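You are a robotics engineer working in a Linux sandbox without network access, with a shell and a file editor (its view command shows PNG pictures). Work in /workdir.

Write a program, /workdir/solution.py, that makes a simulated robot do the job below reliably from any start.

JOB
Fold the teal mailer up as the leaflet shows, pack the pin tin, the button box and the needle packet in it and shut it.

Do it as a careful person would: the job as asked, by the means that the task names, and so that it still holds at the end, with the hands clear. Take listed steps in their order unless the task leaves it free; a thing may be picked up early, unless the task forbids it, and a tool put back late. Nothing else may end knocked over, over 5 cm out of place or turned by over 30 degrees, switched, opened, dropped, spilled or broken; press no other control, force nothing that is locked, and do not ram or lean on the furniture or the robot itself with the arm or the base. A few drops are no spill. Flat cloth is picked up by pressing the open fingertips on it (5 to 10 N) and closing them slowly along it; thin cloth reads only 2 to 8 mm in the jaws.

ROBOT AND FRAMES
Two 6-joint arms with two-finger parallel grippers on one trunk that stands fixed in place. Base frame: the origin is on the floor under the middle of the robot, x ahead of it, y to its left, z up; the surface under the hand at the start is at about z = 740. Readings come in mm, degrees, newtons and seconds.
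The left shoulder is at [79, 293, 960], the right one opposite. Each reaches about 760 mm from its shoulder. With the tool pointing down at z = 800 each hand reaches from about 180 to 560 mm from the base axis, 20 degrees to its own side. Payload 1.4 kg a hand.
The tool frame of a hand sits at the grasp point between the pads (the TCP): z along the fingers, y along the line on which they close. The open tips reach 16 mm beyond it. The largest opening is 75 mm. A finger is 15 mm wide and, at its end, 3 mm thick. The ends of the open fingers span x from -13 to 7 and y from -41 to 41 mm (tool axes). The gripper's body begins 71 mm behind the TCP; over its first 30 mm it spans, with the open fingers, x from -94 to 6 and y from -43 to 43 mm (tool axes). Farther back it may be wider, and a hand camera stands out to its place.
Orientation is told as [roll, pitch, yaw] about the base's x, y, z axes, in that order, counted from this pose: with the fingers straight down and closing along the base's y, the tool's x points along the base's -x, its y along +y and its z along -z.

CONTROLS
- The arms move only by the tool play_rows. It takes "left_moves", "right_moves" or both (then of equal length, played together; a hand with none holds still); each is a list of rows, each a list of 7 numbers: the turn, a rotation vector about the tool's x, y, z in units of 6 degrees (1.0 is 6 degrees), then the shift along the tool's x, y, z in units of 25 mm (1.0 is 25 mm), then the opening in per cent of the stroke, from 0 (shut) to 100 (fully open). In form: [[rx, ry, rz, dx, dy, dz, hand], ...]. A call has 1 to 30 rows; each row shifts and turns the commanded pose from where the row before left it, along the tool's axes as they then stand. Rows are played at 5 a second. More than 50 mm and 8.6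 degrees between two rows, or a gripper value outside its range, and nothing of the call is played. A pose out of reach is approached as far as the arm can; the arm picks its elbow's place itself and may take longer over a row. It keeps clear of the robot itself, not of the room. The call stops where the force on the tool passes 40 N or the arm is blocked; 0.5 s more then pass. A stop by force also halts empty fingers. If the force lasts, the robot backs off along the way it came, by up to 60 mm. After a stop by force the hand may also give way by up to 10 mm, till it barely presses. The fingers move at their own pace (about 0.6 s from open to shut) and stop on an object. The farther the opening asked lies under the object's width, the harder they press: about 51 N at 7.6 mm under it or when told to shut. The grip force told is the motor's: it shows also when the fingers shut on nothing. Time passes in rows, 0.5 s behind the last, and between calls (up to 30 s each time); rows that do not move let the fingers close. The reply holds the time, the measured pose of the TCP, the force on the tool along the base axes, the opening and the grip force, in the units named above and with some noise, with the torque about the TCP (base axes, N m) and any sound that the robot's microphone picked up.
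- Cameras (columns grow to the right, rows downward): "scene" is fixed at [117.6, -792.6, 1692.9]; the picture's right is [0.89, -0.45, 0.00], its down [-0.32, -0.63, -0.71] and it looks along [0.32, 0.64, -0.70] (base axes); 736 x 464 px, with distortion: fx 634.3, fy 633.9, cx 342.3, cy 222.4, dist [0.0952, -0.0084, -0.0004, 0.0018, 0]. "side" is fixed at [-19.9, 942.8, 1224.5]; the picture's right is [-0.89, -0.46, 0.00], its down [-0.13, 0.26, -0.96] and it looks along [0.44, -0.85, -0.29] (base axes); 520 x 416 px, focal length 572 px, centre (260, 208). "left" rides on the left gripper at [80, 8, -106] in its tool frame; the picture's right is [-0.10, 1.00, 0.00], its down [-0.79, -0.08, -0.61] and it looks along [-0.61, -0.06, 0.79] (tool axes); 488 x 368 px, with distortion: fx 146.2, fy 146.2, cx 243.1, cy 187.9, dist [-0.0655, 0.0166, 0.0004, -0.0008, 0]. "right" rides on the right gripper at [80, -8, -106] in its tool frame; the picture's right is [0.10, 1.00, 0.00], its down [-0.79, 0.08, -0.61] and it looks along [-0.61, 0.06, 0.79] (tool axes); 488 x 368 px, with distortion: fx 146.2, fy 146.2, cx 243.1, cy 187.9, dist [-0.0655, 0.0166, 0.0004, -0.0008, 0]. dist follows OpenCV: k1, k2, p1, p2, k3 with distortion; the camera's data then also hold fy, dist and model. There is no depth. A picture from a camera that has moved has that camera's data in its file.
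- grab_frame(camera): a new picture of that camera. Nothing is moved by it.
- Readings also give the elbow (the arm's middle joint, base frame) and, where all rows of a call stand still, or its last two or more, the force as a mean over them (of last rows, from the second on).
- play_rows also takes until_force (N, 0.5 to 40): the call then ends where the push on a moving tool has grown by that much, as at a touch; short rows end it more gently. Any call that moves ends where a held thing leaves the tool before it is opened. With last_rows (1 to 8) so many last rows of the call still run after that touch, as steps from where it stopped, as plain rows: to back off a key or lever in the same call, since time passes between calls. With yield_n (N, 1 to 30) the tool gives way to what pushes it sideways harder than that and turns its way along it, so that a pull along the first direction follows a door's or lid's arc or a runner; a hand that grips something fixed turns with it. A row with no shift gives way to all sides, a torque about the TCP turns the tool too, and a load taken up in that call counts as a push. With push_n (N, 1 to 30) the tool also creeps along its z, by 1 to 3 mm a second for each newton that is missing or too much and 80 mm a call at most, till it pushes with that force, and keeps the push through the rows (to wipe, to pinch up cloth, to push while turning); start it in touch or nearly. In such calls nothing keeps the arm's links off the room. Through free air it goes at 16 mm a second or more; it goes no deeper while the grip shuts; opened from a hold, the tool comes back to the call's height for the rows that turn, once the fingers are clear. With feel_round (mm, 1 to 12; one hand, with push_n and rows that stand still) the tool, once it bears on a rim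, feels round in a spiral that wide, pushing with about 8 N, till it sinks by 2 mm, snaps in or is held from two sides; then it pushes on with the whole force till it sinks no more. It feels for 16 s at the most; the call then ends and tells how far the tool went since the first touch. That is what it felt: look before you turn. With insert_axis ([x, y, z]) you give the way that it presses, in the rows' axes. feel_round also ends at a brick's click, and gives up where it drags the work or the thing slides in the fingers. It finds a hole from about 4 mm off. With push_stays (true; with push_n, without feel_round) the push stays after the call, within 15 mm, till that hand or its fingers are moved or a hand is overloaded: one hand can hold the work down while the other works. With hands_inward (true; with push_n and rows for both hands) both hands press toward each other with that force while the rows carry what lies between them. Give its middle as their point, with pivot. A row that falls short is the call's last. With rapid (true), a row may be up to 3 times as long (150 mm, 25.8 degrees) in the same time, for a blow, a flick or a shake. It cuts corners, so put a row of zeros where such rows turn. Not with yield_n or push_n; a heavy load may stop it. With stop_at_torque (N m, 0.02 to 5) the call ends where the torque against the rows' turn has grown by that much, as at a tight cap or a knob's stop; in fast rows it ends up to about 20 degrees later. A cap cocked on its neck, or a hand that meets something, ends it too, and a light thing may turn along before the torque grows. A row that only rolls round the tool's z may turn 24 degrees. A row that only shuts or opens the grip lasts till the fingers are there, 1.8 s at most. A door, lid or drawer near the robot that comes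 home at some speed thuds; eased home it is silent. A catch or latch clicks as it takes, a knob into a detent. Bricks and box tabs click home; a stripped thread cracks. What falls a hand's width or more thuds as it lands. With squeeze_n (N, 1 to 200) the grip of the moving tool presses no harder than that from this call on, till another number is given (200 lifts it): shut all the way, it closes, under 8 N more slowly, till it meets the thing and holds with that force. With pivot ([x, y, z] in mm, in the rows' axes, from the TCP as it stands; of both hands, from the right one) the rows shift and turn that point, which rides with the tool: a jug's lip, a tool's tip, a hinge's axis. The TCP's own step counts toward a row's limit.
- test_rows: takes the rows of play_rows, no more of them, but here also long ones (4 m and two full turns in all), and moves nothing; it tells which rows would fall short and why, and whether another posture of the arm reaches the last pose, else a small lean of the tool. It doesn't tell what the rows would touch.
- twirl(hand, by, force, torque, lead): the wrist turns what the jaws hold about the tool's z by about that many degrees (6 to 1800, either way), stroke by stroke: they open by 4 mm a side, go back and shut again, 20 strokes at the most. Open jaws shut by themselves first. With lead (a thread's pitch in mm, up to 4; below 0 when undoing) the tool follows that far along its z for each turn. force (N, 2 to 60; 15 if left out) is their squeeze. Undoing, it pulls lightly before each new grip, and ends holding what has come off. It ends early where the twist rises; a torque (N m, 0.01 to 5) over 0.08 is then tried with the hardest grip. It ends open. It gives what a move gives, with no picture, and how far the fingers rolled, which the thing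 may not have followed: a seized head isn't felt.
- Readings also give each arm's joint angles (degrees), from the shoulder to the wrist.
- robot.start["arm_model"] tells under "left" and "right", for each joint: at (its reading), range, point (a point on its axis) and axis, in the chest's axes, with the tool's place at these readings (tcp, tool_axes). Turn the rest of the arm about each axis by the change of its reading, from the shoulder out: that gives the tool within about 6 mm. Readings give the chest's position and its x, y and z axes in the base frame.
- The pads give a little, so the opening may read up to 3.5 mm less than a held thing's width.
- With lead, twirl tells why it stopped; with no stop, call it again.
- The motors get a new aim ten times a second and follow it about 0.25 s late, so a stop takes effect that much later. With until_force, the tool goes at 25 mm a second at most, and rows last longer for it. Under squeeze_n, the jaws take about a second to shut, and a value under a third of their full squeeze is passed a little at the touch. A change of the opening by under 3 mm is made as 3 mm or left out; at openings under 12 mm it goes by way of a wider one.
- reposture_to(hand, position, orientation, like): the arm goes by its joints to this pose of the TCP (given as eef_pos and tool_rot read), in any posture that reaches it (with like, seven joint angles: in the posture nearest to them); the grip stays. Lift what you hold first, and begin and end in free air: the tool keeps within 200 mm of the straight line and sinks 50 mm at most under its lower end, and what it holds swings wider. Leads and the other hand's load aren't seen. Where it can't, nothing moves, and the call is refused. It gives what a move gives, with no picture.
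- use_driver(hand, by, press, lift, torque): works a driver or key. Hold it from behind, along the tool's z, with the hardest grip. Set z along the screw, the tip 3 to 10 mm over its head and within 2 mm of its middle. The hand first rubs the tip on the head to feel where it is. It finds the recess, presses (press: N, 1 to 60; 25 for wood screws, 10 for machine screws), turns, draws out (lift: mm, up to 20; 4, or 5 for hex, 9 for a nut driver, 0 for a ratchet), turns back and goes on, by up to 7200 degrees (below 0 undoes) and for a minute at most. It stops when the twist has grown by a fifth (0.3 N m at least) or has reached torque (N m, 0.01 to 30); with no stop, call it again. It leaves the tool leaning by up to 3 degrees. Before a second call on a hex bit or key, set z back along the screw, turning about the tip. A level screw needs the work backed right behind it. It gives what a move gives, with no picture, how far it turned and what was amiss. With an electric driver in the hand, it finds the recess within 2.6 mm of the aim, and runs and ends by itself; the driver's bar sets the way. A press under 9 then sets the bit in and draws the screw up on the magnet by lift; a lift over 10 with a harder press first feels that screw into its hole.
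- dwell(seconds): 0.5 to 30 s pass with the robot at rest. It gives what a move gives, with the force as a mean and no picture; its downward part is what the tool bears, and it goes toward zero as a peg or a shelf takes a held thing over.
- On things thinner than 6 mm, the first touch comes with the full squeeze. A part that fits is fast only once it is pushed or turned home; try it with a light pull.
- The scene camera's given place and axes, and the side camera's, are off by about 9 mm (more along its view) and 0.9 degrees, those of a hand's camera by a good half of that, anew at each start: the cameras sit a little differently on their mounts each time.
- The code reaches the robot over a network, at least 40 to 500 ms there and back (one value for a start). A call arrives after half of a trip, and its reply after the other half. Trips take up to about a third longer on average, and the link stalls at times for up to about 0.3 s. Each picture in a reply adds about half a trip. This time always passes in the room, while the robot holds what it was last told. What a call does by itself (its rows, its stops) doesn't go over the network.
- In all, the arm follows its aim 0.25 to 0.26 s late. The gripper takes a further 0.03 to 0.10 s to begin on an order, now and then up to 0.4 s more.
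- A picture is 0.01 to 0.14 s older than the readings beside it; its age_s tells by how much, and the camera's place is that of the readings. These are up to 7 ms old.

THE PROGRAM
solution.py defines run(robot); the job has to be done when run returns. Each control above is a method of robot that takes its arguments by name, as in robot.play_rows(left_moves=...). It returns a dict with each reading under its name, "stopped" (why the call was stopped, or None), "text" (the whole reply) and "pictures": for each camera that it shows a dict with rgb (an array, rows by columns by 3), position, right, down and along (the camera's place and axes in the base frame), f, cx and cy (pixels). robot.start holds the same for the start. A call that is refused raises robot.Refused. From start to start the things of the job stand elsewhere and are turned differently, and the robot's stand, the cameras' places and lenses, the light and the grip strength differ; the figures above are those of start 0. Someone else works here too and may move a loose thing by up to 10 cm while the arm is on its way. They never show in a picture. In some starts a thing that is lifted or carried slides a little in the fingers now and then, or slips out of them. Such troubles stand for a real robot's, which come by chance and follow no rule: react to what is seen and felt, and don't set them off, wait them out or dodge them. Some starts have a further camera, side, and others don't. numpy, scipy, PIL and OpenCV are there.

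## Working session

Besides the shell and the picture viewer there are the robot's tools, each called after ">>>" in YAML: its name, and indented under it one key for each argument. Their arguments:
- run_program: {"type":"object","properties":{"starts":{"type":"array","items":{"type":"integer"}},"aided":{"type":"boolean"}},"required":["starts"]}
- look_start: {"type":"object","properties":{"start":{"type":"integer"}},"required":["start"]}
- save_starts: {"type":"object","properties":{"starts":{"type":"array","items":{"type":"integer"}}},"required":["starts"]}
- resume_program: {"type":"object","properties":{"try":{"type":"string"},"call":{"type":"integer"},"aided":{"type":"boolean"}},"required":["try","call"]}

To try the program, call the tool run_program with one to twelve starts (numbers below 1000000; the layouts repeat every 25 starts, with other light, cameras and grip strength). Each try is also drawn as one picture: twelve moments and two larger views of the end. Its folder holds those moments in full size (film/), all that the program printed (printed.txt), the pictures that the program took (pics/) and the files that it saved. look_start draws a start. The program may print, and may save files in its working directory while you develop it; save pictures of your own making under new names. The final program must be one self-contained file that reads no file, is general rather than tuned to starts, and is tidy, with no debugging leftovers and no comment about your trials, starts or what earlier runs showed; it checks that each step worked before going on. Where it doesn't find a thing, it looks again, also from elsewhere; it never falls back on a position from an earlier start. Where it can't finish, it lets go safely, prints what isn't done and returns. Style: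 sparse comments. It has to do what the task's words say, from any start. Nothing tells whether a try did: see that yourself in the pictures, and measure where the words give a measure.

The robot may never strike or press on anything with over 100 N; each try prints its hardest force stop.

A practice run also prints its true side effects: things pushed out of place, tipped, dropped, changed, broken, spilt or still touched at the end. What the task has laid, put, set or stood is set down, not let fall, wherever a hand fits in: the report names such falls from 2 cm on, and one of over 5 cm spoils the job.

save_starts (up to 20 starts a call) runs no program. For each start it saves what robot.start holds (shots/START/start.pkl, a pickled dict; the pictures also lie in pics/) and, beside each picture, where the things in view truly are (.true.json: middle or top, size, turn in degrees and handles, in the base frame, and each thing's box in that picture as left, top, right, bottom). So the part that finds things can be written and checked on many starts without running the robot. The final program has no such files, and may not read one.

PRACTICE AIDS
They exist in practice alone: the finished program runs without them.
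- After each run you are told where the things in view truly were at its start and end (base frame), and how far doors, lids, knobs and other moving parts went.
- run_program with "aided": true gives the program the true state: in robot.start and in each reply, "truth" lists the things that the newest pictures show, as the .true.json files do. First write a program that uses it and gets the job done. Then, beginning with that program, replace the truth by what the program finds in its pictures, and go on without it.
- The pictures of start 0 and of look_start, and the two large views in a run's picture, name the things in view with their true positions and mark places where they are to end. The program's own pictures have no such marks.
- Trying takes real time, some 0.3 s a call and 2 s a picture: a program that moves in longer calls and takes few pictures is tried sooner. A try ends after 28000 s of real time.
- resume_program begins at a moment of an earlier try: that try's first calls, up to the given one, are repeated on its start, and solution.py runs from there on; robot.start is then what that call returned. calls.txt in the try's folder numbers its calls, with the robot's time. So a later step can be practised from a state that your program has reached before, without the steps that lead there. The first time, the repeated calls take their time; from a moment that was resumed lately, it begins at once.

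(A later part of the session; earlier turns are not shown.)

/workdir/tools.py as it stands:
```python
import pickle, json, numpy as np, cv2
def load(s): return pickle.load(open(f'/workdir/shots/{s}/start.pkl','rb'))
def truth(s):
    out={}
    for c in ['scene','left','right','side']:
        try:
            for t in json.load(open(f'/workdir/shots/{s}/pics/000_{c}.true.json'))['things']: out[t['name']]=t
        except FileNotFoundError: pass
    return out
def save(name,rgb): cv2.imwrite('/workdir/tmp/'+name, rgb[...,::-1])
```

View /workdir/tmp/m0.png

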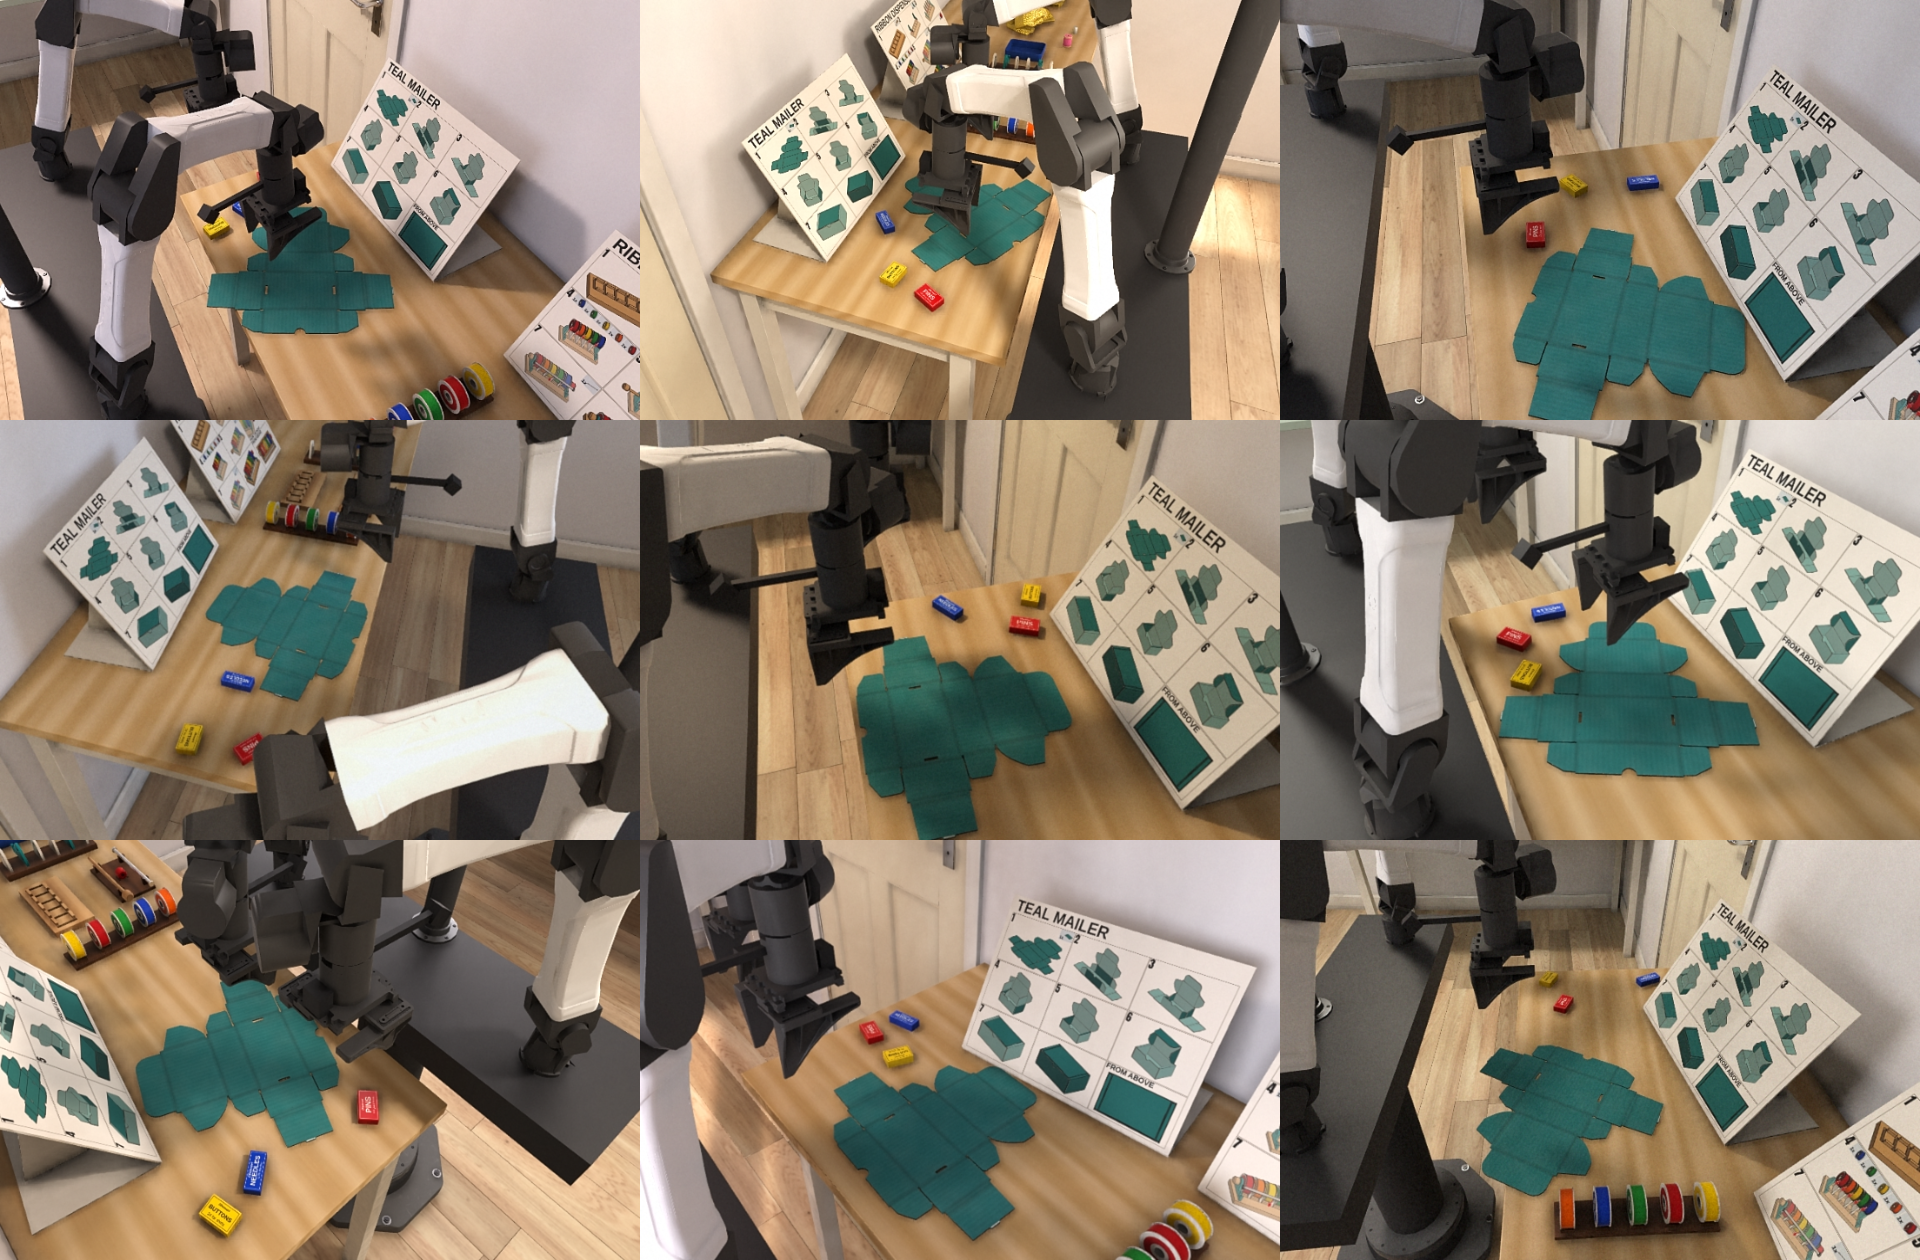

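View /workdir/tmp/m1.png

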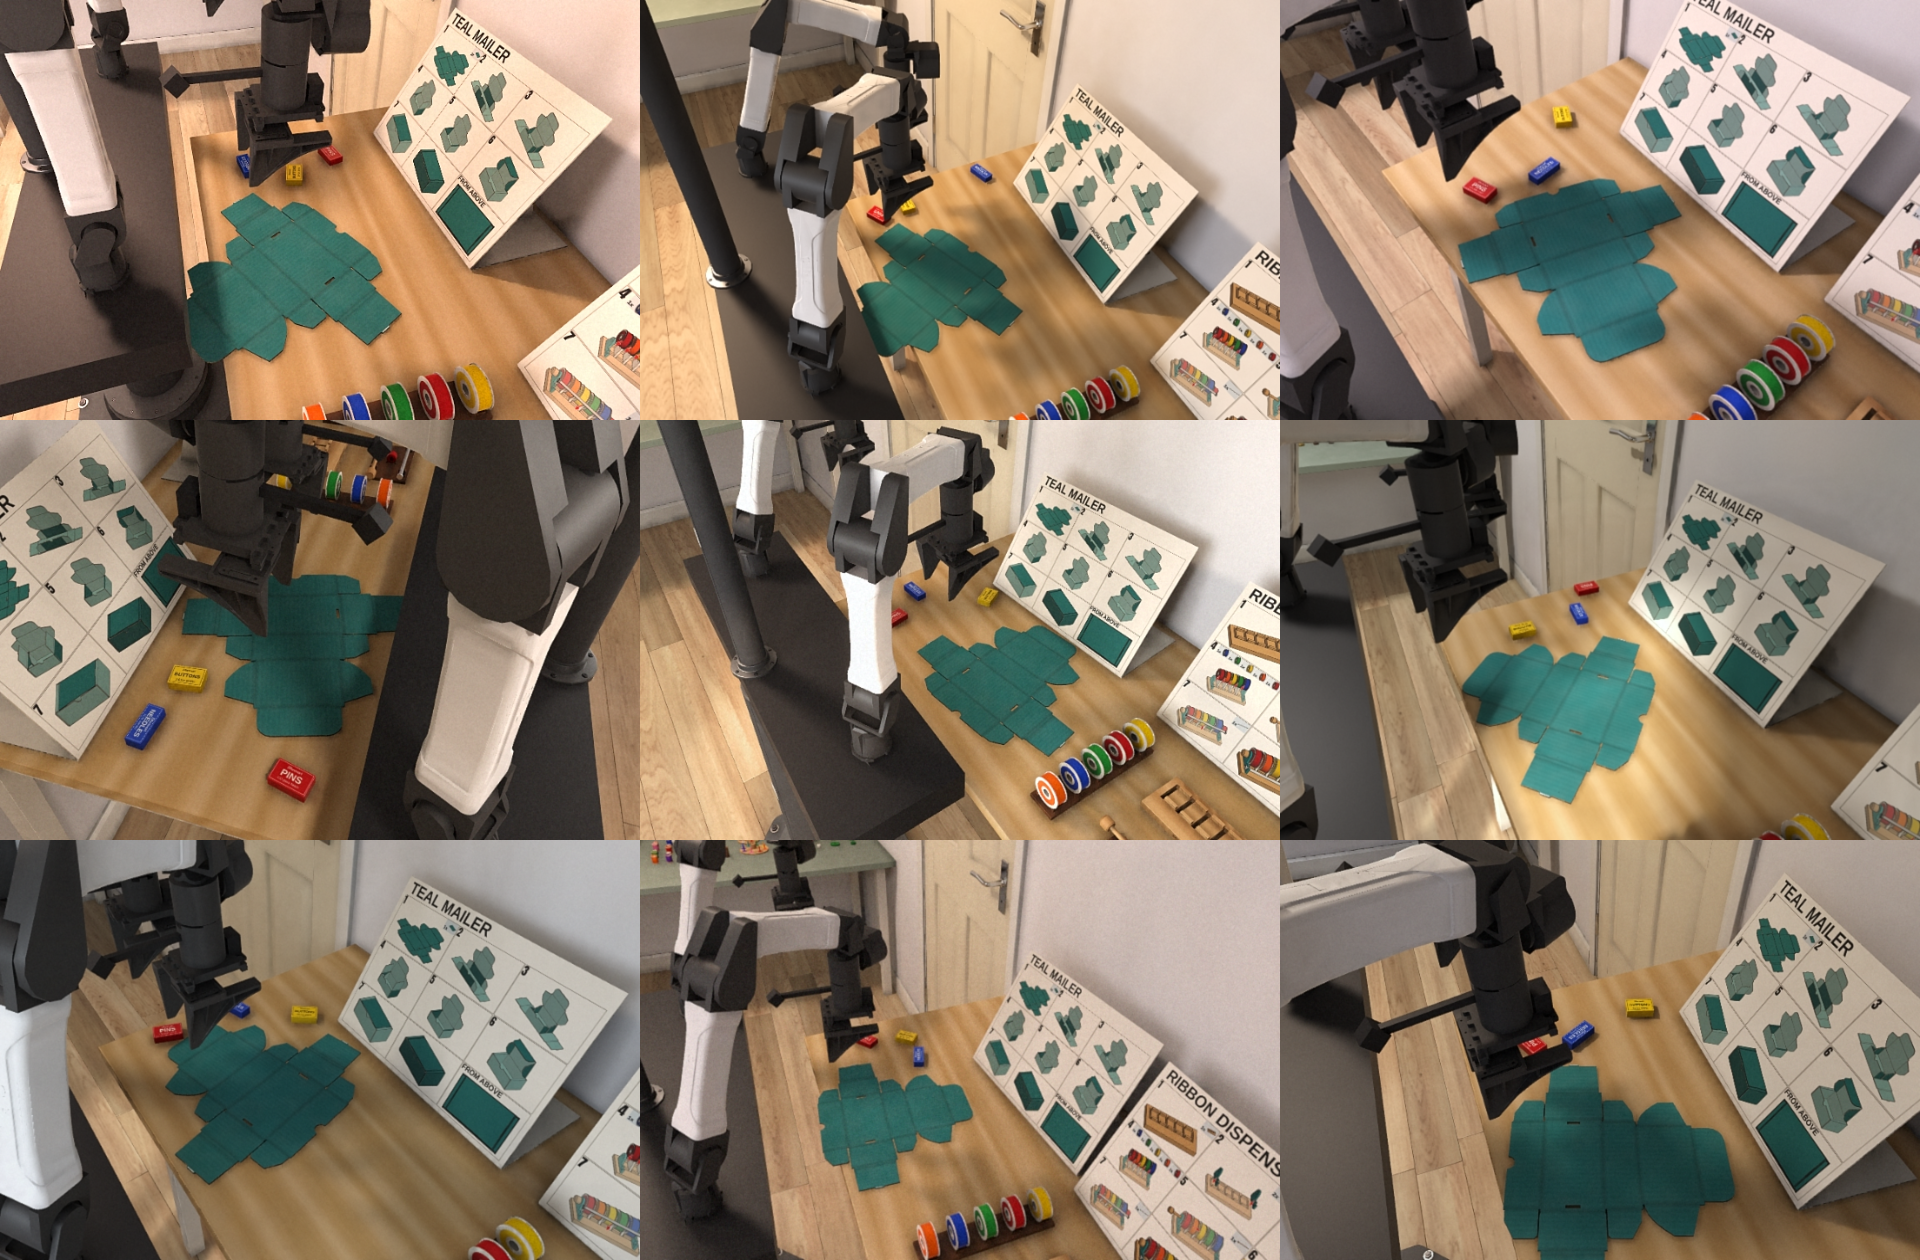

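View /workdir/tmp/m2.png

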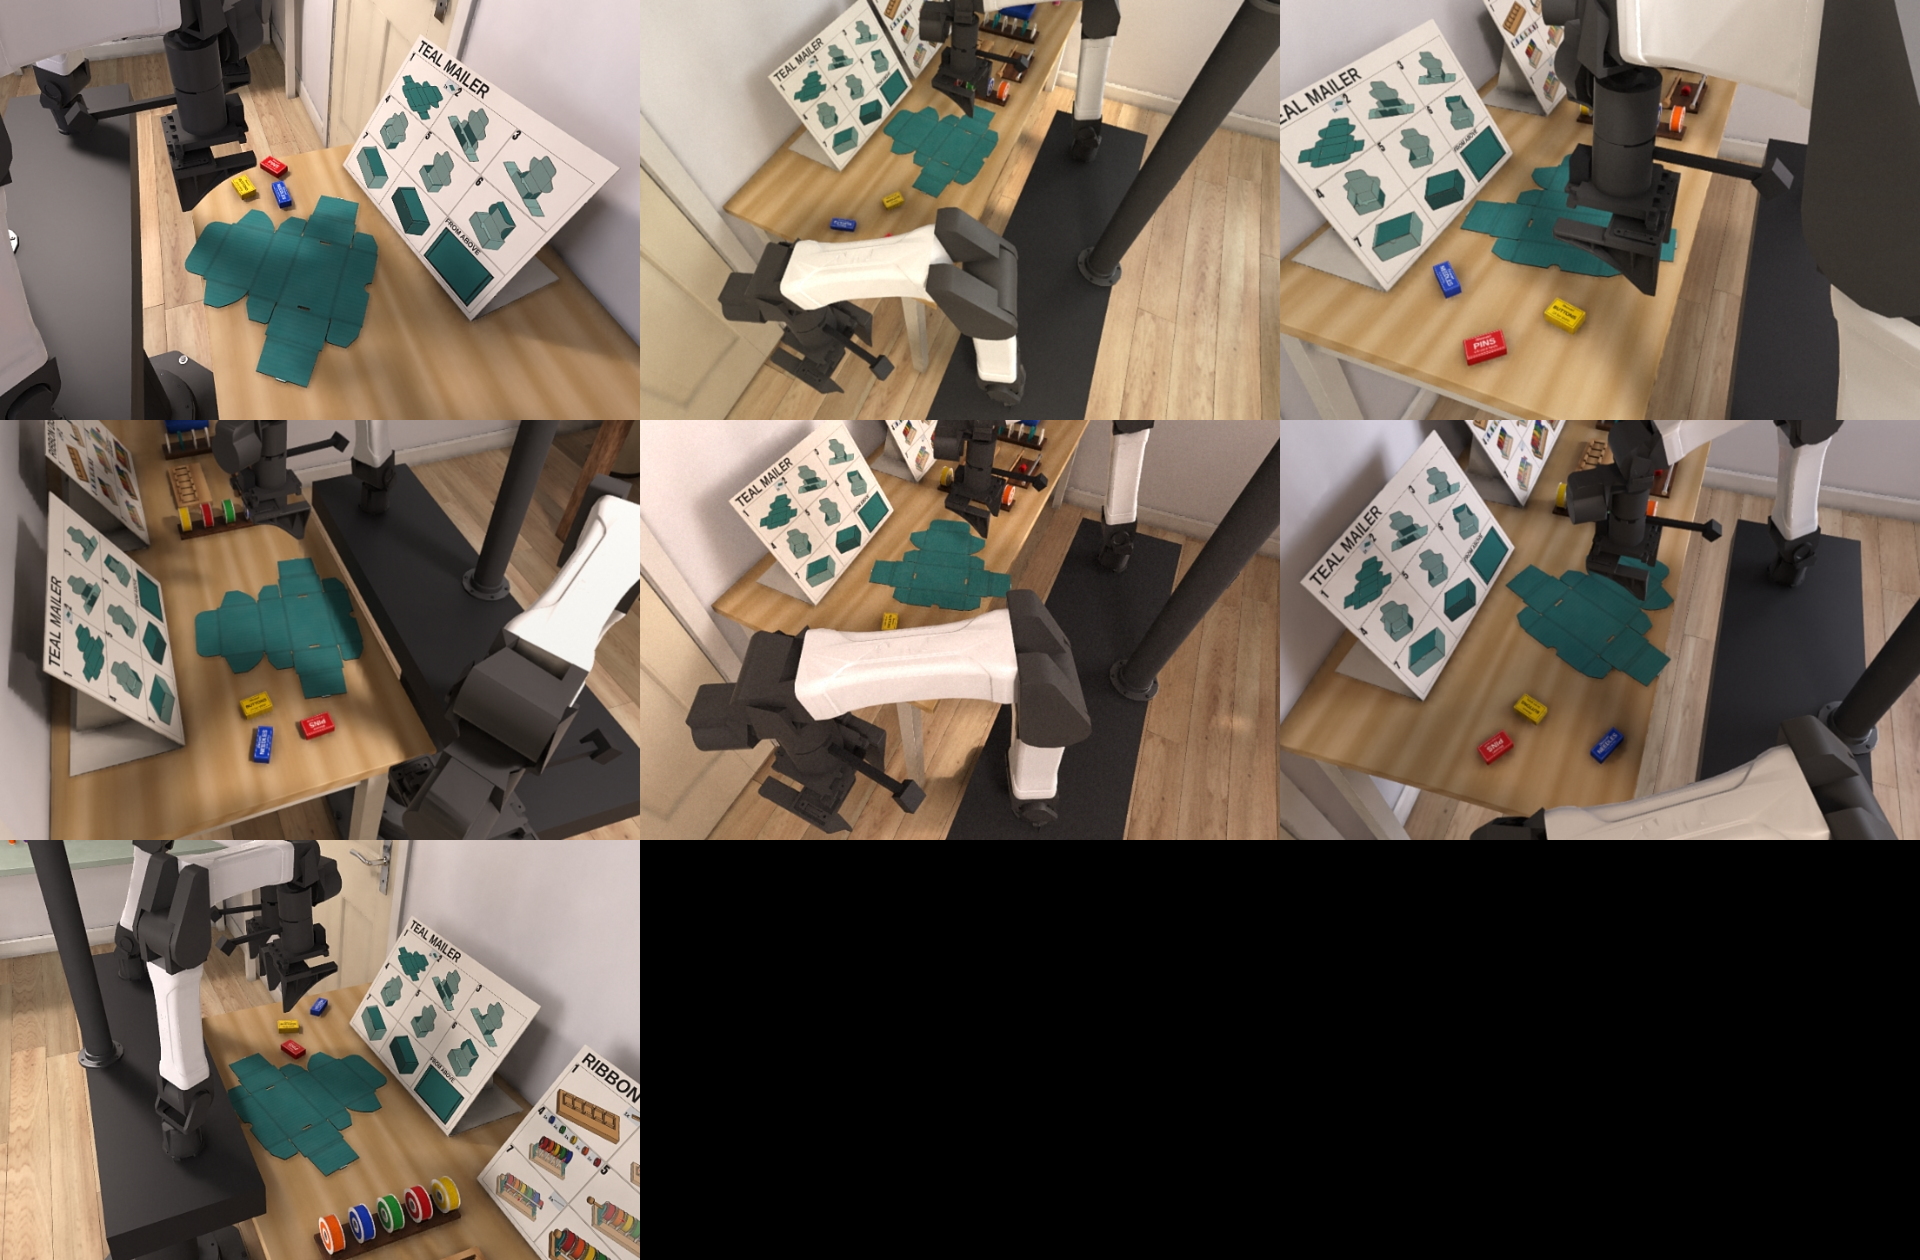

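```bash
cd /workdir; python3 -c "
from tools import *
im=load(7)['pictures']['scene']['rgb']
save('leaf.png',cv2.resize(im[50:340,360:720],None,fx=4,fy=4,interpolation=cv2.INTER_CUBIC))
T={}
for s in range(25):
    t=truth(s); m=t['teal mailer']; c=np.array(m['centre']); a=np.radians(m['yaw']); R=np.array([[np.cos(a),np.sin(a),0],[-np.sin(a),np.cos(a),0],[0,0,1]])
    for n,x in t.items():
        if 'pivot' in x: T.setdefault(n,[]).append(np.r_[R@(x['centre']-c),R@(x['pivot']-c),R@x['axis'],R@(x['handles'][0]-c) if 'handles' in x else [0,0,0],x['shut_open']])
np.set_printoptions(precision=1,suppress=True,linewidth=200)
for n in sorted(T): print(n[12:].ljust(18),len(T[n]),np.mean(T[n],0))
"
```

```text
back wall          25 [ 0.1 74.2  0.  -0.  46.4  0.   1.  -0.   0.   0.   0.   0.  90.   0. ]
front wall         22 [ -0.3 -73.7   0.   -0.1 -46.6   0.   -1.    0.    0.    0.    0.    0.   90.    0. ]
left back ear      20 [ -94.8   72.7    0.   -74.9   74.8    0.     0.     1.     0.  -109.4   69.     0.    90.     0. ]
left front ear     19 [ -95.   -72.3    0.   -74.9  -74.7    0.     0.     1.     0.  -109.5  -68.6    0.    90.     0. ]
left inner wall    15 [-167.1    0.3    0.  -140.2    0.2    0.     0.     1.     0.  -186.3    0.3    0.    90.     0. ]
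left lid wing      10 [ -86.6  146.5    0.   -66.9  145.     0.     0.     1.     0.  -104.9  155.4    0.    90.     0. ]
left outer wall    20 [-106.     0.1    0.   -78.4    0.3    0.     0.     1.     0.     0.     0.     0.    90.     0. ]
left wall top      17 [-137.     0.3    0.  -133.5    0.3    0.     0.     1.     0.     0.     0.     0.    90.     0. ]
lid                14 [  0.3 146.4   0.    0.2 101.5   0.    1.   -0.    0.    0.    0.    0.   90.    0. ]
right back ear     22 [ 95.   72.3   0.   75.   74.7   0.   -0.   -1.    0.  109.4  68.7   0.   90.    0. ]
right front ear    21 [ 94.8 -72.6   0.   74.7 -74.9   0.   -0.   -1.    0.  109.3 -69.    0.   90.    0. ]
right inner wall   12 [167.   -0.6   0.  140.1  -0.4   0.   -0.   -1.    0.  186.2  -0.7   0.   90.    0. ]
right lid wing     11 [ 86.9 146.1   0.   66.9 144.7   0.   -0.   -1.    0.  105.3 155.1   0.   90.    0. ]
right outer wall   22 [105.9  -0.2   0.   78.3  -0.1   0.   -0.   -1.    0.    0.    0.    0.   90.    0. ]
right wall top     17 [137.   -0.3   0.  133.3  -0.3   0.   -0.   -1.    0.    0.    0.    0.   90.    0. ]
tuck flap          8 [  0.5 214.8   0.    0.6 191.2   0.    1.   -0.    0.    0.4 231.1   0.   90.    0. ]
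```

View /workdir/tmp/leaf.png

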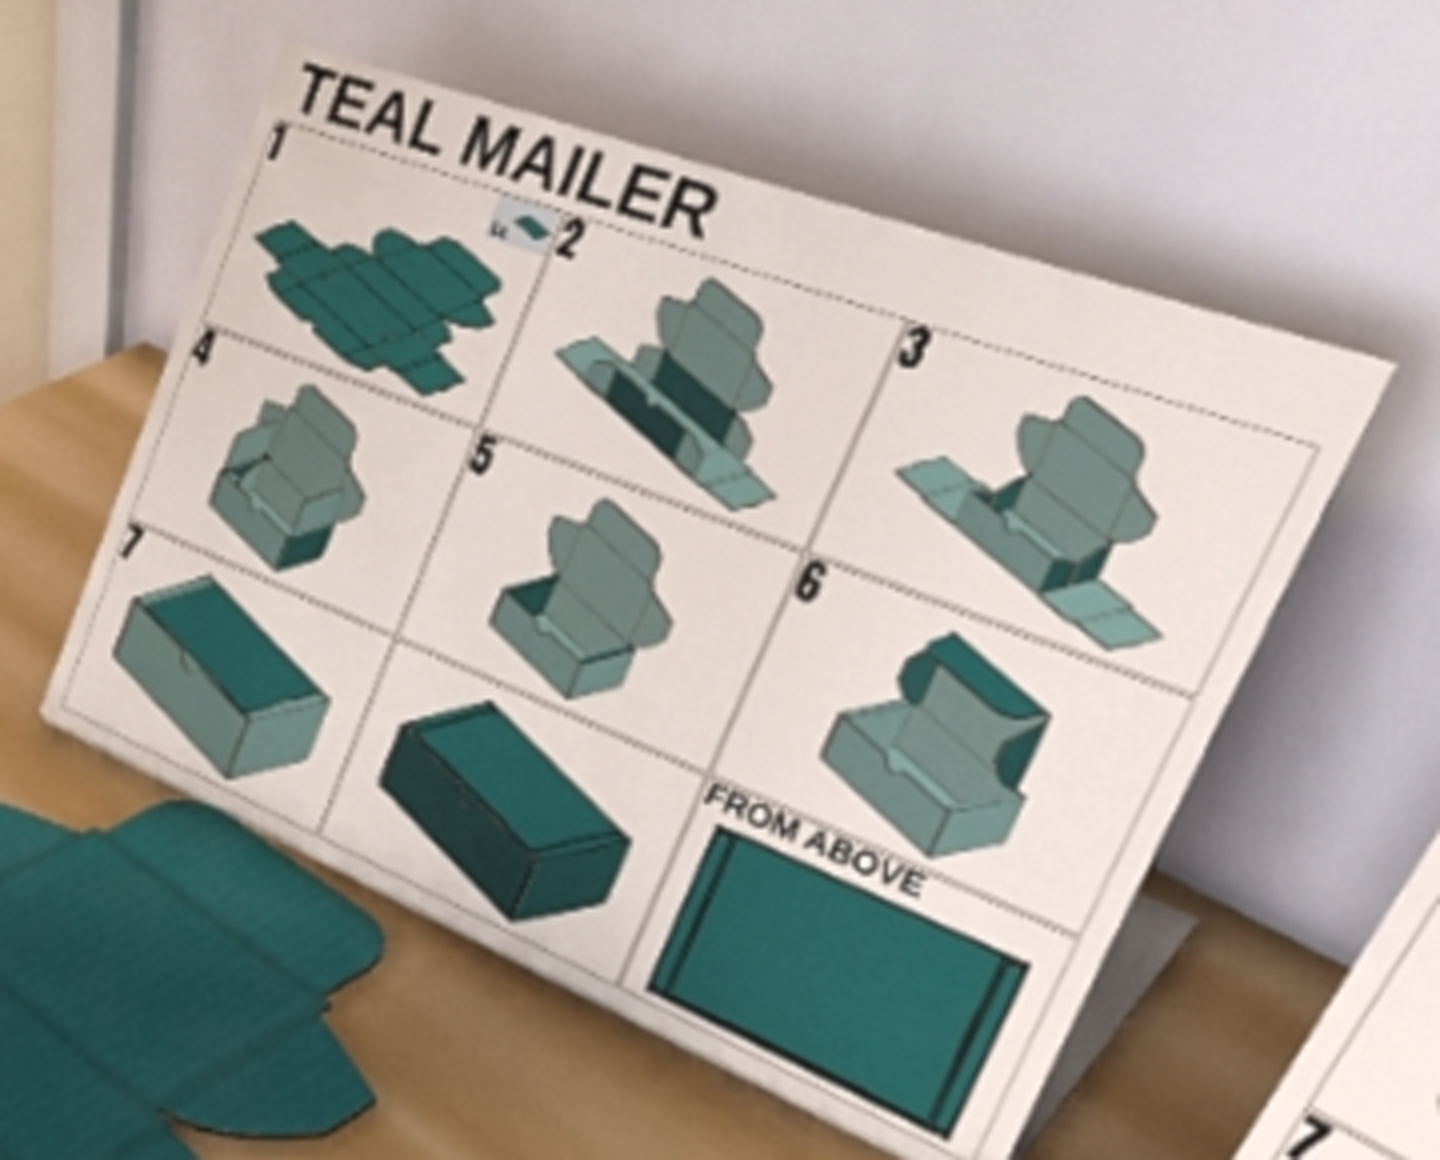

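```bash
cd /workdir; cat >> tools.py <<'E'
def project(p,P):
    P=np.asarray(P,float); d=P-p['position']
    x=d@p['right']; y=d@p['down']; z=d@p['along']
    x=x/z;y=y/z
    if 'dist' in p:
        k1,k2,p1,p2,k3=p['dist']; r=x*x+y*y; g=1+k1*r+k2*r*r+k3*r**3
        x,y=x*g+2*p1*x*y+p2*(r+2*x*x), y*g+p1*(r+2*y*y)+2*p2*x*y
    return np.stack([p['f']*x+p['cx'],p.get('fy',p['f'])*y+p['cy']],-1)
def rect(p,c,yaw,xr=(-220,220),yr=(-130,260),s=3,z=743):
    xs=np.arange(xr[0],xr[1],1/s); ys=np.arange(yr[1],yr[0],-1/s)
    X,Y=np.meshgrid(xs,ys); a=np.radians(yaw)
    P=np.stack([c[0]+X*np.cos(a)-Y*np.sin(a),c[1]+X*np.sin(a)+Y*np.cos(a),X*0+z],-1)
    uv=project(p,P).astype(np.float32)
    return cv2.remap(p['rgb'],uv[...,0],uv[...,1],cv2.INTER_CUBIC)
E
python3 -c "
from tools import *
s=18;m=truth(s)['teal mailer']
save('r.png',rect(load(s)['pictures']['scene'],m['centre'],m['yaw']))
"
cat > solution.py <<'E'
import os, sys, time, json
def run(robot):
    print(os.getcwd(), [a for a in dir(robot) if not a.startswith('_')])
    print(robot.start.keys())
    print([t['name'] for t in robot.start.get('truth',[])] if isinstance(robot.start.get('truth'),list) else robot.start.get('truth'))
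    def show(r):
        print(r['t'], r['stopped'], r['right_eef_pos'], r['right_tool_rot'], r['right_contact_force'], r['left_eef_pos'], list(r['pictures']), round(time.time()-t0,1))
    t0=time.time()
    r=robot.play_rows(right_moves=[[0,0,0,0,0,1,100]]*3); show(r); print(r['text']); print(r.keys()); print(r.get('truth'))
    r=robot.play_rows(right_moves=[[0,0,0,0,0,0,100]]*3); show(r)
    r=robot.play_rows(right_moves=[[0,0,0,0,0,0,100]]*3); show(r)
    for i in range(5):
        r=robot.play_rows(right_moves=[[0,0,0,0,0.04,0,100]]); show(r)
    for i in range(5):
        r=robot.play_rows(right_moves=[[0,0,0,0,0,-0.04,100]]); show(r)
    r=robot.play_rows(right_moves=[[0,0,0,-1,0,0,100]]*3); show(r)
    r=robot.play_rows(right_moves=[[0,0,0,1,0,0,100]]*3); show(r)
    r=robot.dwell(seconds=10); show(r)
    r=robot.grab_frame(camera='right'); print(r.keys(), r['text'], r.get('truth')); print(time.time()-t0)
    r=robot.test_rows(right_moves=[[0,0,0,-10,0,0,100]]); print(r)
    r=robot.play_rows(right_moves=[[0,0,0,0,0,0,0]]*3); show(r)
    r=robot.grab_frame(camera='right')
    print(os.path.exists('/workdir/tools.py'))
E
```

```text
(no output)
```

View /workdir/tmp/r.png

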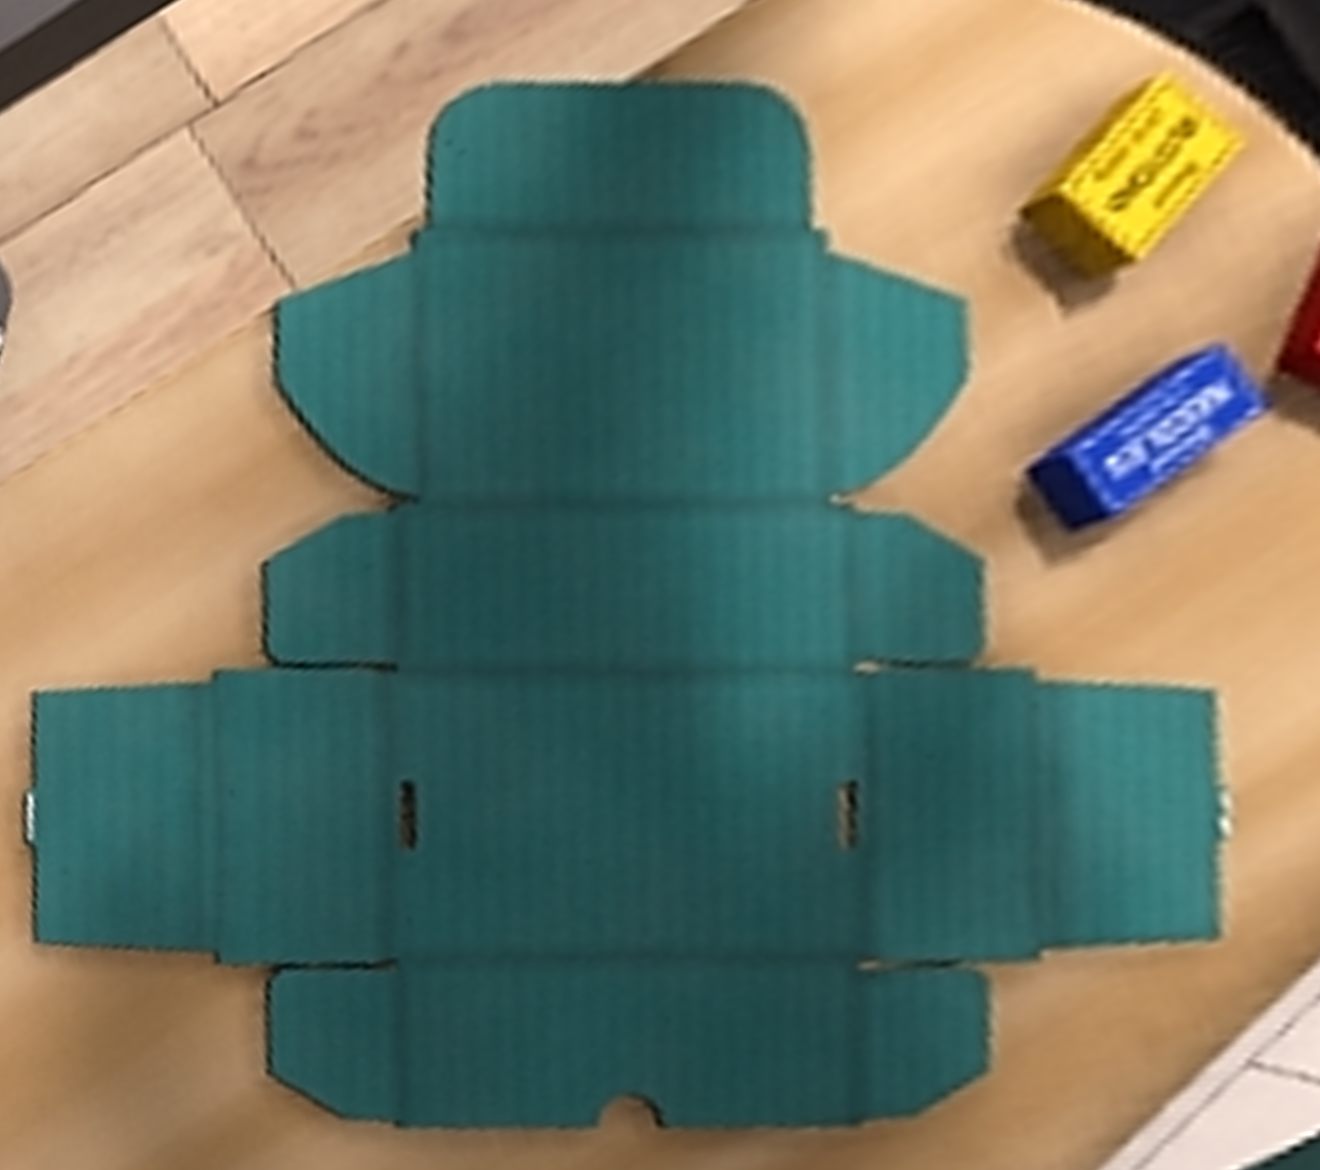

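>>> run_program:
  starts: [4]
  aided: true

```text
start 4: the program ran to its end; ended at 31 s after 20 calls; force stops 0; side effects: none; picture: runs/003_start4/film.png
truly, at the start (base frame, mm): teal mailer middle [412.0, -29.0, 741.0], turned -91.0 degrees; pin tin middle [649.0, 137.0, 748.0], turned -26.0 degrees; teal mailer inside top [416.0, -29.0, 743.0], turned -91.0 degrees; button box middle [692.0, 218.0, 748.0], turned 62.0 degrees; needle packet middle [518.0, 223.0, 748.0], turned -57.0 degrees; teal mailer front wall middle [338.0, -27.0, 741.0], turned to 0.0 degrees (shut 90.0, open 0.0); teal mailer right front ear middle [337.0, -122.0, 741.0], turned to -0.0 degrees (shut 90.0, open 0.0); teal mailer left inner wall middle [416.0, 138.0, 741.0], turned to -0.0 degrees (shut 90.0, open 0.0); teal mailer left wall top middle [415.0, 108.0, 741.0], turned to -0.0 degrees (shut 90.0, open 0.0); teal mailer left front ear middle [342.0, 68.0, 741.0], turned to -0.0 degrees (shut 90.0, open 0.0); teal mailer left outer wall middle [415.0, 77.0, 741.0], turned to -0.0 degrees (shut 90.0, open 0.0); teal mailer right outer wall middle [409.0, -135.0, 741.0], turned to -0.0 degrees (shut 90.0, open 0.0); teal mailer right wall top middle [408.0, -166.0, 741.0], turned to -0.0 degrees (shut 90.0, open 0.0); teal mailer right inner wall middle [407.0, -196.0, 741.0], turned to -0.0 degrees (shut 90.0, open 0.0); teal mailer left back ear middle [487.0, 64.0, 741.0], turned to 0.0 degrees (shut 90.0, open 0.0); teal mailer back wall middle [486.0, -31.0, 741.0], turned to -0.0 degrees (shut 90.0, open 0.0)
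truly, at the end (base frame, mm): teal mailer middle [412.0, -29.0, 741.0], turned -91.0 degrees; pin tin middle [649.0, 137.0, 748.0], turned -26.0 degrees; teal mailer inside top [416.0, -29.0, 743.0], turned -91.0 degrees; button box middle [692.0, 218.0, 748.0], turned 62.0 degrees; needle packet middle [518.0, 223.0, 748.0], turned -57.0 degrees; teal mailer front wall middle [338.0, -27.0, 741.0], turned to 0.0 degrees (shut 90.0, open 0.0); teal mailer right front ear middle [337.0, -122.0, 741.0], turned to -0.0 degrees (shut 90.0, open 0.0); teal mailer left front ear middle [342.0, 68.0, 741.0], turned to -0.0 degrees (shut 90.0, open 0.0); teal mailer right outer wall middle [409.0, -135.0, 741.0], turned to -0.0 degrees (shut 90.0, open 0.0); teal mailer right wall top middle [408.0, -166.0, 741.0], turned to -0.0 degrees (shut 90.0, open 0.0); teal mailer left inner wall middle [416.0, 138.0, 741.0], turned to -0.0 degrees (shut 90.0, open 0.0); teal mailer left outer wall middle [415.0, 77.0, 741.0], turned to -0.0 degrees (shut 90.0, open 0.0); teal mailer right inner wall middle [407.0, -196.0, 741.0], turned to -0.0 degrees (shut 90.0, open 0.0); teal mailer left wall top middle [415.0, 108.0, 741.0], turned to -0.0 degrees (shut 90.0, open 0.0); teal mailer back wall middle [486.0, -31.0, 741.0], turned to -0.0 degrees (shut 90.0, open 0.0); teal mailer right back ear middle [482.0, -126.0, 741.0], turned to 0.0 degrees (shut 90.0, open 0.0)
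truly, parts that move: teal mailer front wall turns from 90 (shut) to 0 (open) degrees: 0 at the start, 0 to 0 on the way, 0 at the end; teal mailer right front ear turns from 90 (shut) to 0 (open) degrees: -0 at the start, -0 to -0 on the way, -0 at the end; teal mailer left inner wall turns from 90 (shut) to 0 (open) degrees: -0 at the start, -0 to -0 on the way, -0 at the end; teal mailer left wall top turns from 90 (shut) to 0 (open) degrees: -0 at the start, -0 to -0 on the way, -0 at the end; teal mailer left front ear turns from 90 (shut) to 0 (open) degrees: -0 at the start, -0 to -0 on the way, -0 at the end; teal mailer left outer wall turns from 90 (shut) to 0 (open) degrees: -0 at the start, -0 to -0 on the way, -0 at the end; teal mailer right outer wall turns from 90 (shut) to 0 (open) degrees: -0 at the start, -0 to -0 on the way, -0 at the end; teal mailer right wall top turns from 90 (shut) to 0 (open) degrees: -0 at the start, -0 to -0 on the way, -0 at the end
 'centre': [518.0, 223.0, 748.0], 'size': [62.0, 26.0, 16.0], 'yaw': -57.0, 'tilt': 0, 'foot_top_z': [740.0, 756.0]}, {'name': 'teal mailer front wall', 'centre': [338.0, -27.0, 741.0], 'moves': 'turns', 'axis': [0.03, 1.0, 0.0], 'pivot': [365.0, -28.0, 741.0], 'now': 0.0, 'shut_open': [90.0, 0.0]}, {'name': 'teal mailer right front ear', 'centre': [337.0, -122.0, 741.0], 'handles': [[340.0, -137.0, 741.0]], 'moves': 'turns', 'axis': [-1.0, 0.03, 0.0], 'pivot': [335.0, -102.0, 741.0], 'now': -0.0, 'shut_open': [90.0, 0.0]}, {'name': 'teal mailer left front ear', 'centre': [342.0, 68.0, 741.0], 'handles': [[346.0, 82.0, 741.0]], 'moves': 'turns', 'axis': [1.0, -0.03, 0.0], 'pivot': [339.0, 48.0, 741.0], 'now': -0.0, 'shut_open': [90.0, 0.0]}, {'name': 'teal mailer right outer wall', 'centre': [409.0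, -135.0, 741.0], 'moves': 'turns', 'axis': [-1.0, 0.03, 0.0], 'pivot': [410.0, -107.0, 741.0], 'now': -0.0, 'shut_open': [90.0, 0.0]}, {'name': 'teal mailer right wall top', 'centre': [408.0, -166.0, 741.0], 'moves': 'turns', 'axis': [-1.0, 0.03, 0.0], 'pivot': [408.0, -162.0, 741.0], 'now': -0.0, 'shut_open': [90.0, 0.0]}, {'name': 'teal mailer left inner wall', 'centre': [416.0, 138.0, 741.0], 'handles': [[417.0, 157.0, 741.0]], 'moves': 'turns', 'axis': [1.0, -0.03, 0.0], 'pivot': [415.0, 111.0, 741.0], 'now': -0.0, 'shut_open': [90.0, 0.0]}, {'name': 'teal mailer left outer wall', 'centre': [415.0, 77.0, 741.0], 'moves': 'turns', 'axis': [1.0, -0.03, 0.0], 'pivot': [414.0, 49.0, 741.0], 'now': -0.0, 'shut_open': [90.0, 0.0]}, {'name': 'teal mailer right inner wall', 'centre': [407.0, -196.0, 741.0], 'handles': [[407.0, -215.0, 741.0]], 'moves': 'turns', 'axis': [-1.0, 0.03, 0.0], 'pivot': [408.0, -169.0, 741.0], 'now': -0.0, 'shut_open': [90.0, 0.0]}, {'name': 'teal mailer left wall top', 'centre': [415.0, 108.0, 741.0], 'moves': 'turns', 'axis': [1.0, -0.03, 0.0], 'pivot': [415.0, 104.0, 741.0], 'now': -0.0, 'shut_open': [90.0, 0.0]}, {'name': 'teal mailer back wall', 'centre': [486.0, -31.0, 741.0], 'moves': 'turns', 'axis': [-0.03, -1.0, 0.0], 'pivot': [458.0, -30.0, 741.0], 'now': -0.0, 'shut_open': [90.0, 0.0]}, {'name': 'teal mailer right back ear', 'centre': [482.0, -126.0, 741.0], 'handles': [[478.0, -140.0, 741.0]], 'moves': 'turns', 'axis': [-1.0, 0.03, 0.0], 'pivot': [485.0, -106.0, 741.0], 'now': 0.0, 'shut_open': [90.0, 0.0]}], 'pictures': {}}
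30.6 None [269.6, -46.3, 883.1] [0.1, -0.2, 0.5] [-0.6, -1.9, -0.9] [341.1, 199.3, 952.7] [] 21.8
True
```

```bash
cd /workdir; cut -c1-420 runs/003_start4/printed.txt; ls -R runs/003_start4; cat runs/003_start4/calls.txt | cut -c1-200
```

```text
/workdir/runs/003_start4 ['Refused', 'start']
dict_keys(['stopped', 'text', 't', 'left_eef_pos', 'left_tool_rot', 'left_contact_force', 'left_wrist_torque', 'left_gripper_width', 'left_finger_force', 'left_joint angles', 'left_elbow', 'right_eef_pos', 'right_tool_rot', 'right_contact_force', 'right_wrist_torque', 'right_gripper_width', 'right_finger_force', 'right_joint angles', 'right_elbow', 'chest position', 'chest axes', 'truth', 'pictures', 'arm_model'])
['teal mailer', 'pin tin', 'teal mailer inside', 'button box', 'needle packet', 'teal mailer front wall', 'teal mailer right front ear', 'teal mailer left inner wall', 'teal mailer left wall top', 'teal mailer left front ear', 'teal mailer left outer wall', 'teal mailer right outer wall', 'teal mailer right wall top', 'teal mailer right inner wall', 'teal mailer left back ear', 'teal mailer back wall']
1.3 None [270.2, -51.2, 879.3] [0.2, -0.4, 0.1] [-1.3, -0.5, 1.6] [341.2, 199.3, 952.7] [] 0.9
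t: 1.3
left_eef_pos: [341.2, 199.3, 952.7]
left_tool_rot: [-0.4, -0.3, -0.3]
left_contact_force: [0.2, 0.3, 0.6]
left_wrist_torque: [0.01, 0.02, -0.02]
left_gripper_width: 75.1
left_finger_force: 0.0
left_joint angles: [17.1, 14.8, 0.0, 93.9, 70.9, 89.7, 16.8]
left_elbow: [143.9, 273.9, 1214.7]
right_eef_pos: [270.2, -51.2, 879.3]
right_tool_rot: [0.2, -0.4, 0.1]
right_contact_force: [-1.3, -0.5, 1.6]
right_wrist_torque: [-0.02, 0.03, -0.02]
right_gripper_width: 75.1
right_finger_force: 0.1
right_joint angles: [44.4, 21.5, 0.0, 102.2, 55.9, 90.2, 44.3]
right_elbow: [142.9, -217.8, 1206.0]
right joints allow a turn about the tool's z of: [70.0, -170.0]
chest position: [-0.0, 0.1, 960.0]
chest axes: [[1.0, 0.0, 0.0], [0.0, 1.0, 0.0], [0.0, 0.0, 1.0]]
dict_keys(['stopped', 'text', 't', 'left_eef_pos', 'left_tool_rot', 'left_contact_force', 'left_wrist_torque', 'left_gripper_width', 'left_finger_force', 'left_joint angles', 'left_elbow', 'right_eef_pos', 'right_tool_rot', 'right_contact_force', 'right_wrist_torque', 'right_gripper_width', 'right_finger_force', 'right_joint angles', 'right_elbow', "right joints allow a turn about the tool's z of", 'chest position', 
[{'name': 'teal mailer', 'centre': [412.0, -29.0, 741.0], 'size': [156.0, 93.0, 3.0], 'yaw': -91.0, 'tilt': 0, 'foot_top_z': [740.0, 743.0]}, {'name': 'pin tin', 'centre': [649.0, 137.0, 748.0], 'size': [56.0, 34.0, 16.0], 'yaw': -26.0, 'tilt': 0, 'foot_top_z': [740.0, 756.0]}, {'name': 'teal mailer inside', 'top': [416.0, -29.0, 743.0], 'size': [112.0, 66.0], 'yaw': -91.0}, {'name': 'button box', 'centre': [692.0, 2
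2.7 None [270.1, -51.3, 879.2] [0.2, -0.4, 0.1] [-0.2, -0.1, 0.6] [341.2, 199.3, 952.7] [] 1.8
4.2 None [270.1, -51.4, 879.1] [0.2, -0.4, 0.1] [-0.9, -0.4, 1.0] [341.2, 199.3, 952.7] [] 2.7
5.2 None [270.9, -51.2, 878.5] [0.1, -0.3, 0.1] [-1.1, -1.6, -0.1] [341.2, 199.3, 952.7] [] 3.4
6.2 None [270.3, -49.8, 878.3] [0.1, -0.3, 0.3] [-1.4, -2.1, 0.0] [341.2, 199.3, 952.7] [] 4.5
7.3 None [270.5, -48.7, 878.8] [0.2, -0.4, 0.4] [-1.2, -1.3, -1.7] [341.2, 199.3, 952.7] [] 5.2
8.4 None [270.1, -47.3, 878.2] [0.1, -0.4, 0.5] [-0.6, -0.4, -0.1] [341.2, 199.3, 952.7] [] 5.8
9.4 None [270.5, -46.8, 878.3] [0.2, -0.4, 0.5] [-1.4, -1.6, -0.5] [341.2, 199.3, 952.7] [] 6.5
10.4 None [270.4, -45.7, 878.6] [0.3, -0.5, 0.5] [-1.1, -1.8, 0.0] [341.2, 199.3, 952.7] [] 7.1
11.4 None [270.2, -45.8, 879.6] [0.2, -0.4, 0.5] [-0.9, -0.7, 0.2] [341.2, 199.3, 952.7] [] 8.1
12.4 None [270.5, -45.9, 880.0] [0.2, -0.4, 0.5] [-0.2, -0.3, -0.2] [341.2, 199.3, 952.7] [] 8.8
13.4 None [270.2, -45.9, 881.3] [0.1, -0.4, 0.4] [-0.1, -0.9, -0.7] [341.2, 199.3, 952.7] [] 9.5
14.4 None [270.6, -46.0, 882.3] [0.1, -0.3, 0.4] [-0.2, -0.3, -1.3] [341.2, 199.3, 952.7] [] 10.3
15.8 None [344.9, -45.2, 884.7] [0.2, -0.6, 0.0] [-2.5, -1.7, -0.6] [341.2, 199.3, 952.7] [] 11.2
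17.2 None [269.0, -47.3, 882.5] [-0.1, -0.2, 0.5] [1.9, 2.1, 0.1] [341.2, 199.3, 952.7] [] 12.6
28.0 None [268.6, -47.6, 882.6] [-0.1, -0.1, 0.5] [0.7, 0.3, 0.2] [341.1, 199.3, 952.7] [] 19.0
dict_keys(['stopped', 'text', 'taken', 'truth', 'pictures']) taken [{'name': 'teal mailer', 'centre': [412.0, -29.0, 741.0], 'size': [156.0, 93.0, 3.0], 'yaw': -91.0, 'tilt': 0, 'foot_top_z': [740.0, 743.0]}, {'name': 'pin tin', 'centre': [649.0, 137.0, 748.0], 'size': [56.0, 34.0, 16.0], 'yaw': -26.0, 'tilt': 0, 'foot_top_z': [740.0, 756.0]}, {'name': 'teal mailer inside', 'top': [416.0, -29.0, 743.0], 'size': [112.
20.16478157043457
{'stopped': None, 'text': 'right hand would fall short: row 1 (row 1: joint 4 at its end (1 is at the shoulder); short by 62.0 mm and 0.0 degrees; no clear posture reaches the last pose from here; it does with the tool turned by [11.0, -11.0, 0.0] degrees about the base axes)', 'right hand would fall short': 'row 1 (row 1: joint 4 at its end (1 is at the shoulder); short by 62.0 mm and 0.0 degrees; no clear posture r
30.6 None [269.6, -46.3, 883.1] [0.1, -0.2, 0.5] [-0.6, -1.9, -0.9] [341.1, 199.3, 952.7] [] 21.8
True
runs/003_start4:
calls.txt
film
film.png
pics
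printed.txt
solution.py

runs/003_start4/film:
00_0s.png
01_0s.png
02_5s.png
03_5s.png
04_10s.png
05_10s.png
06_16s.png
07_16s.png
08_28s.png
09_28s.png
10_31s.png
11_31s.png

runs/003_start4/pics:
000_left.json
000_left.png
000_right.json
000_right.png
000_scene.json
000_scene.png
000_side.json
000_side.png
021_right.json
021_right.png
024_right.json
024_right.png
1 1.3 s play_rows
2 2.7 s play_rows
3 4.2 s play_rows
4 5.2 s play_rows
5 6.2 s play_rows
6 7.3 s play_rows
7 8.4 s play_rows
8 9.4 s play_rows
9 10.4 s play_rows
10 11.4 s play_rows
11 12.4 s play_rows
12 13.4 s play_rows
13 14.4 s play_rows
14 15.8 s play_rows
15 17.2 s play_rows
16 28.0 s dwell
17 28.3 s grab_frame
18 28.8 s test_rows
19 30.6 s play_rows
20 30.9 s grab_frame
```

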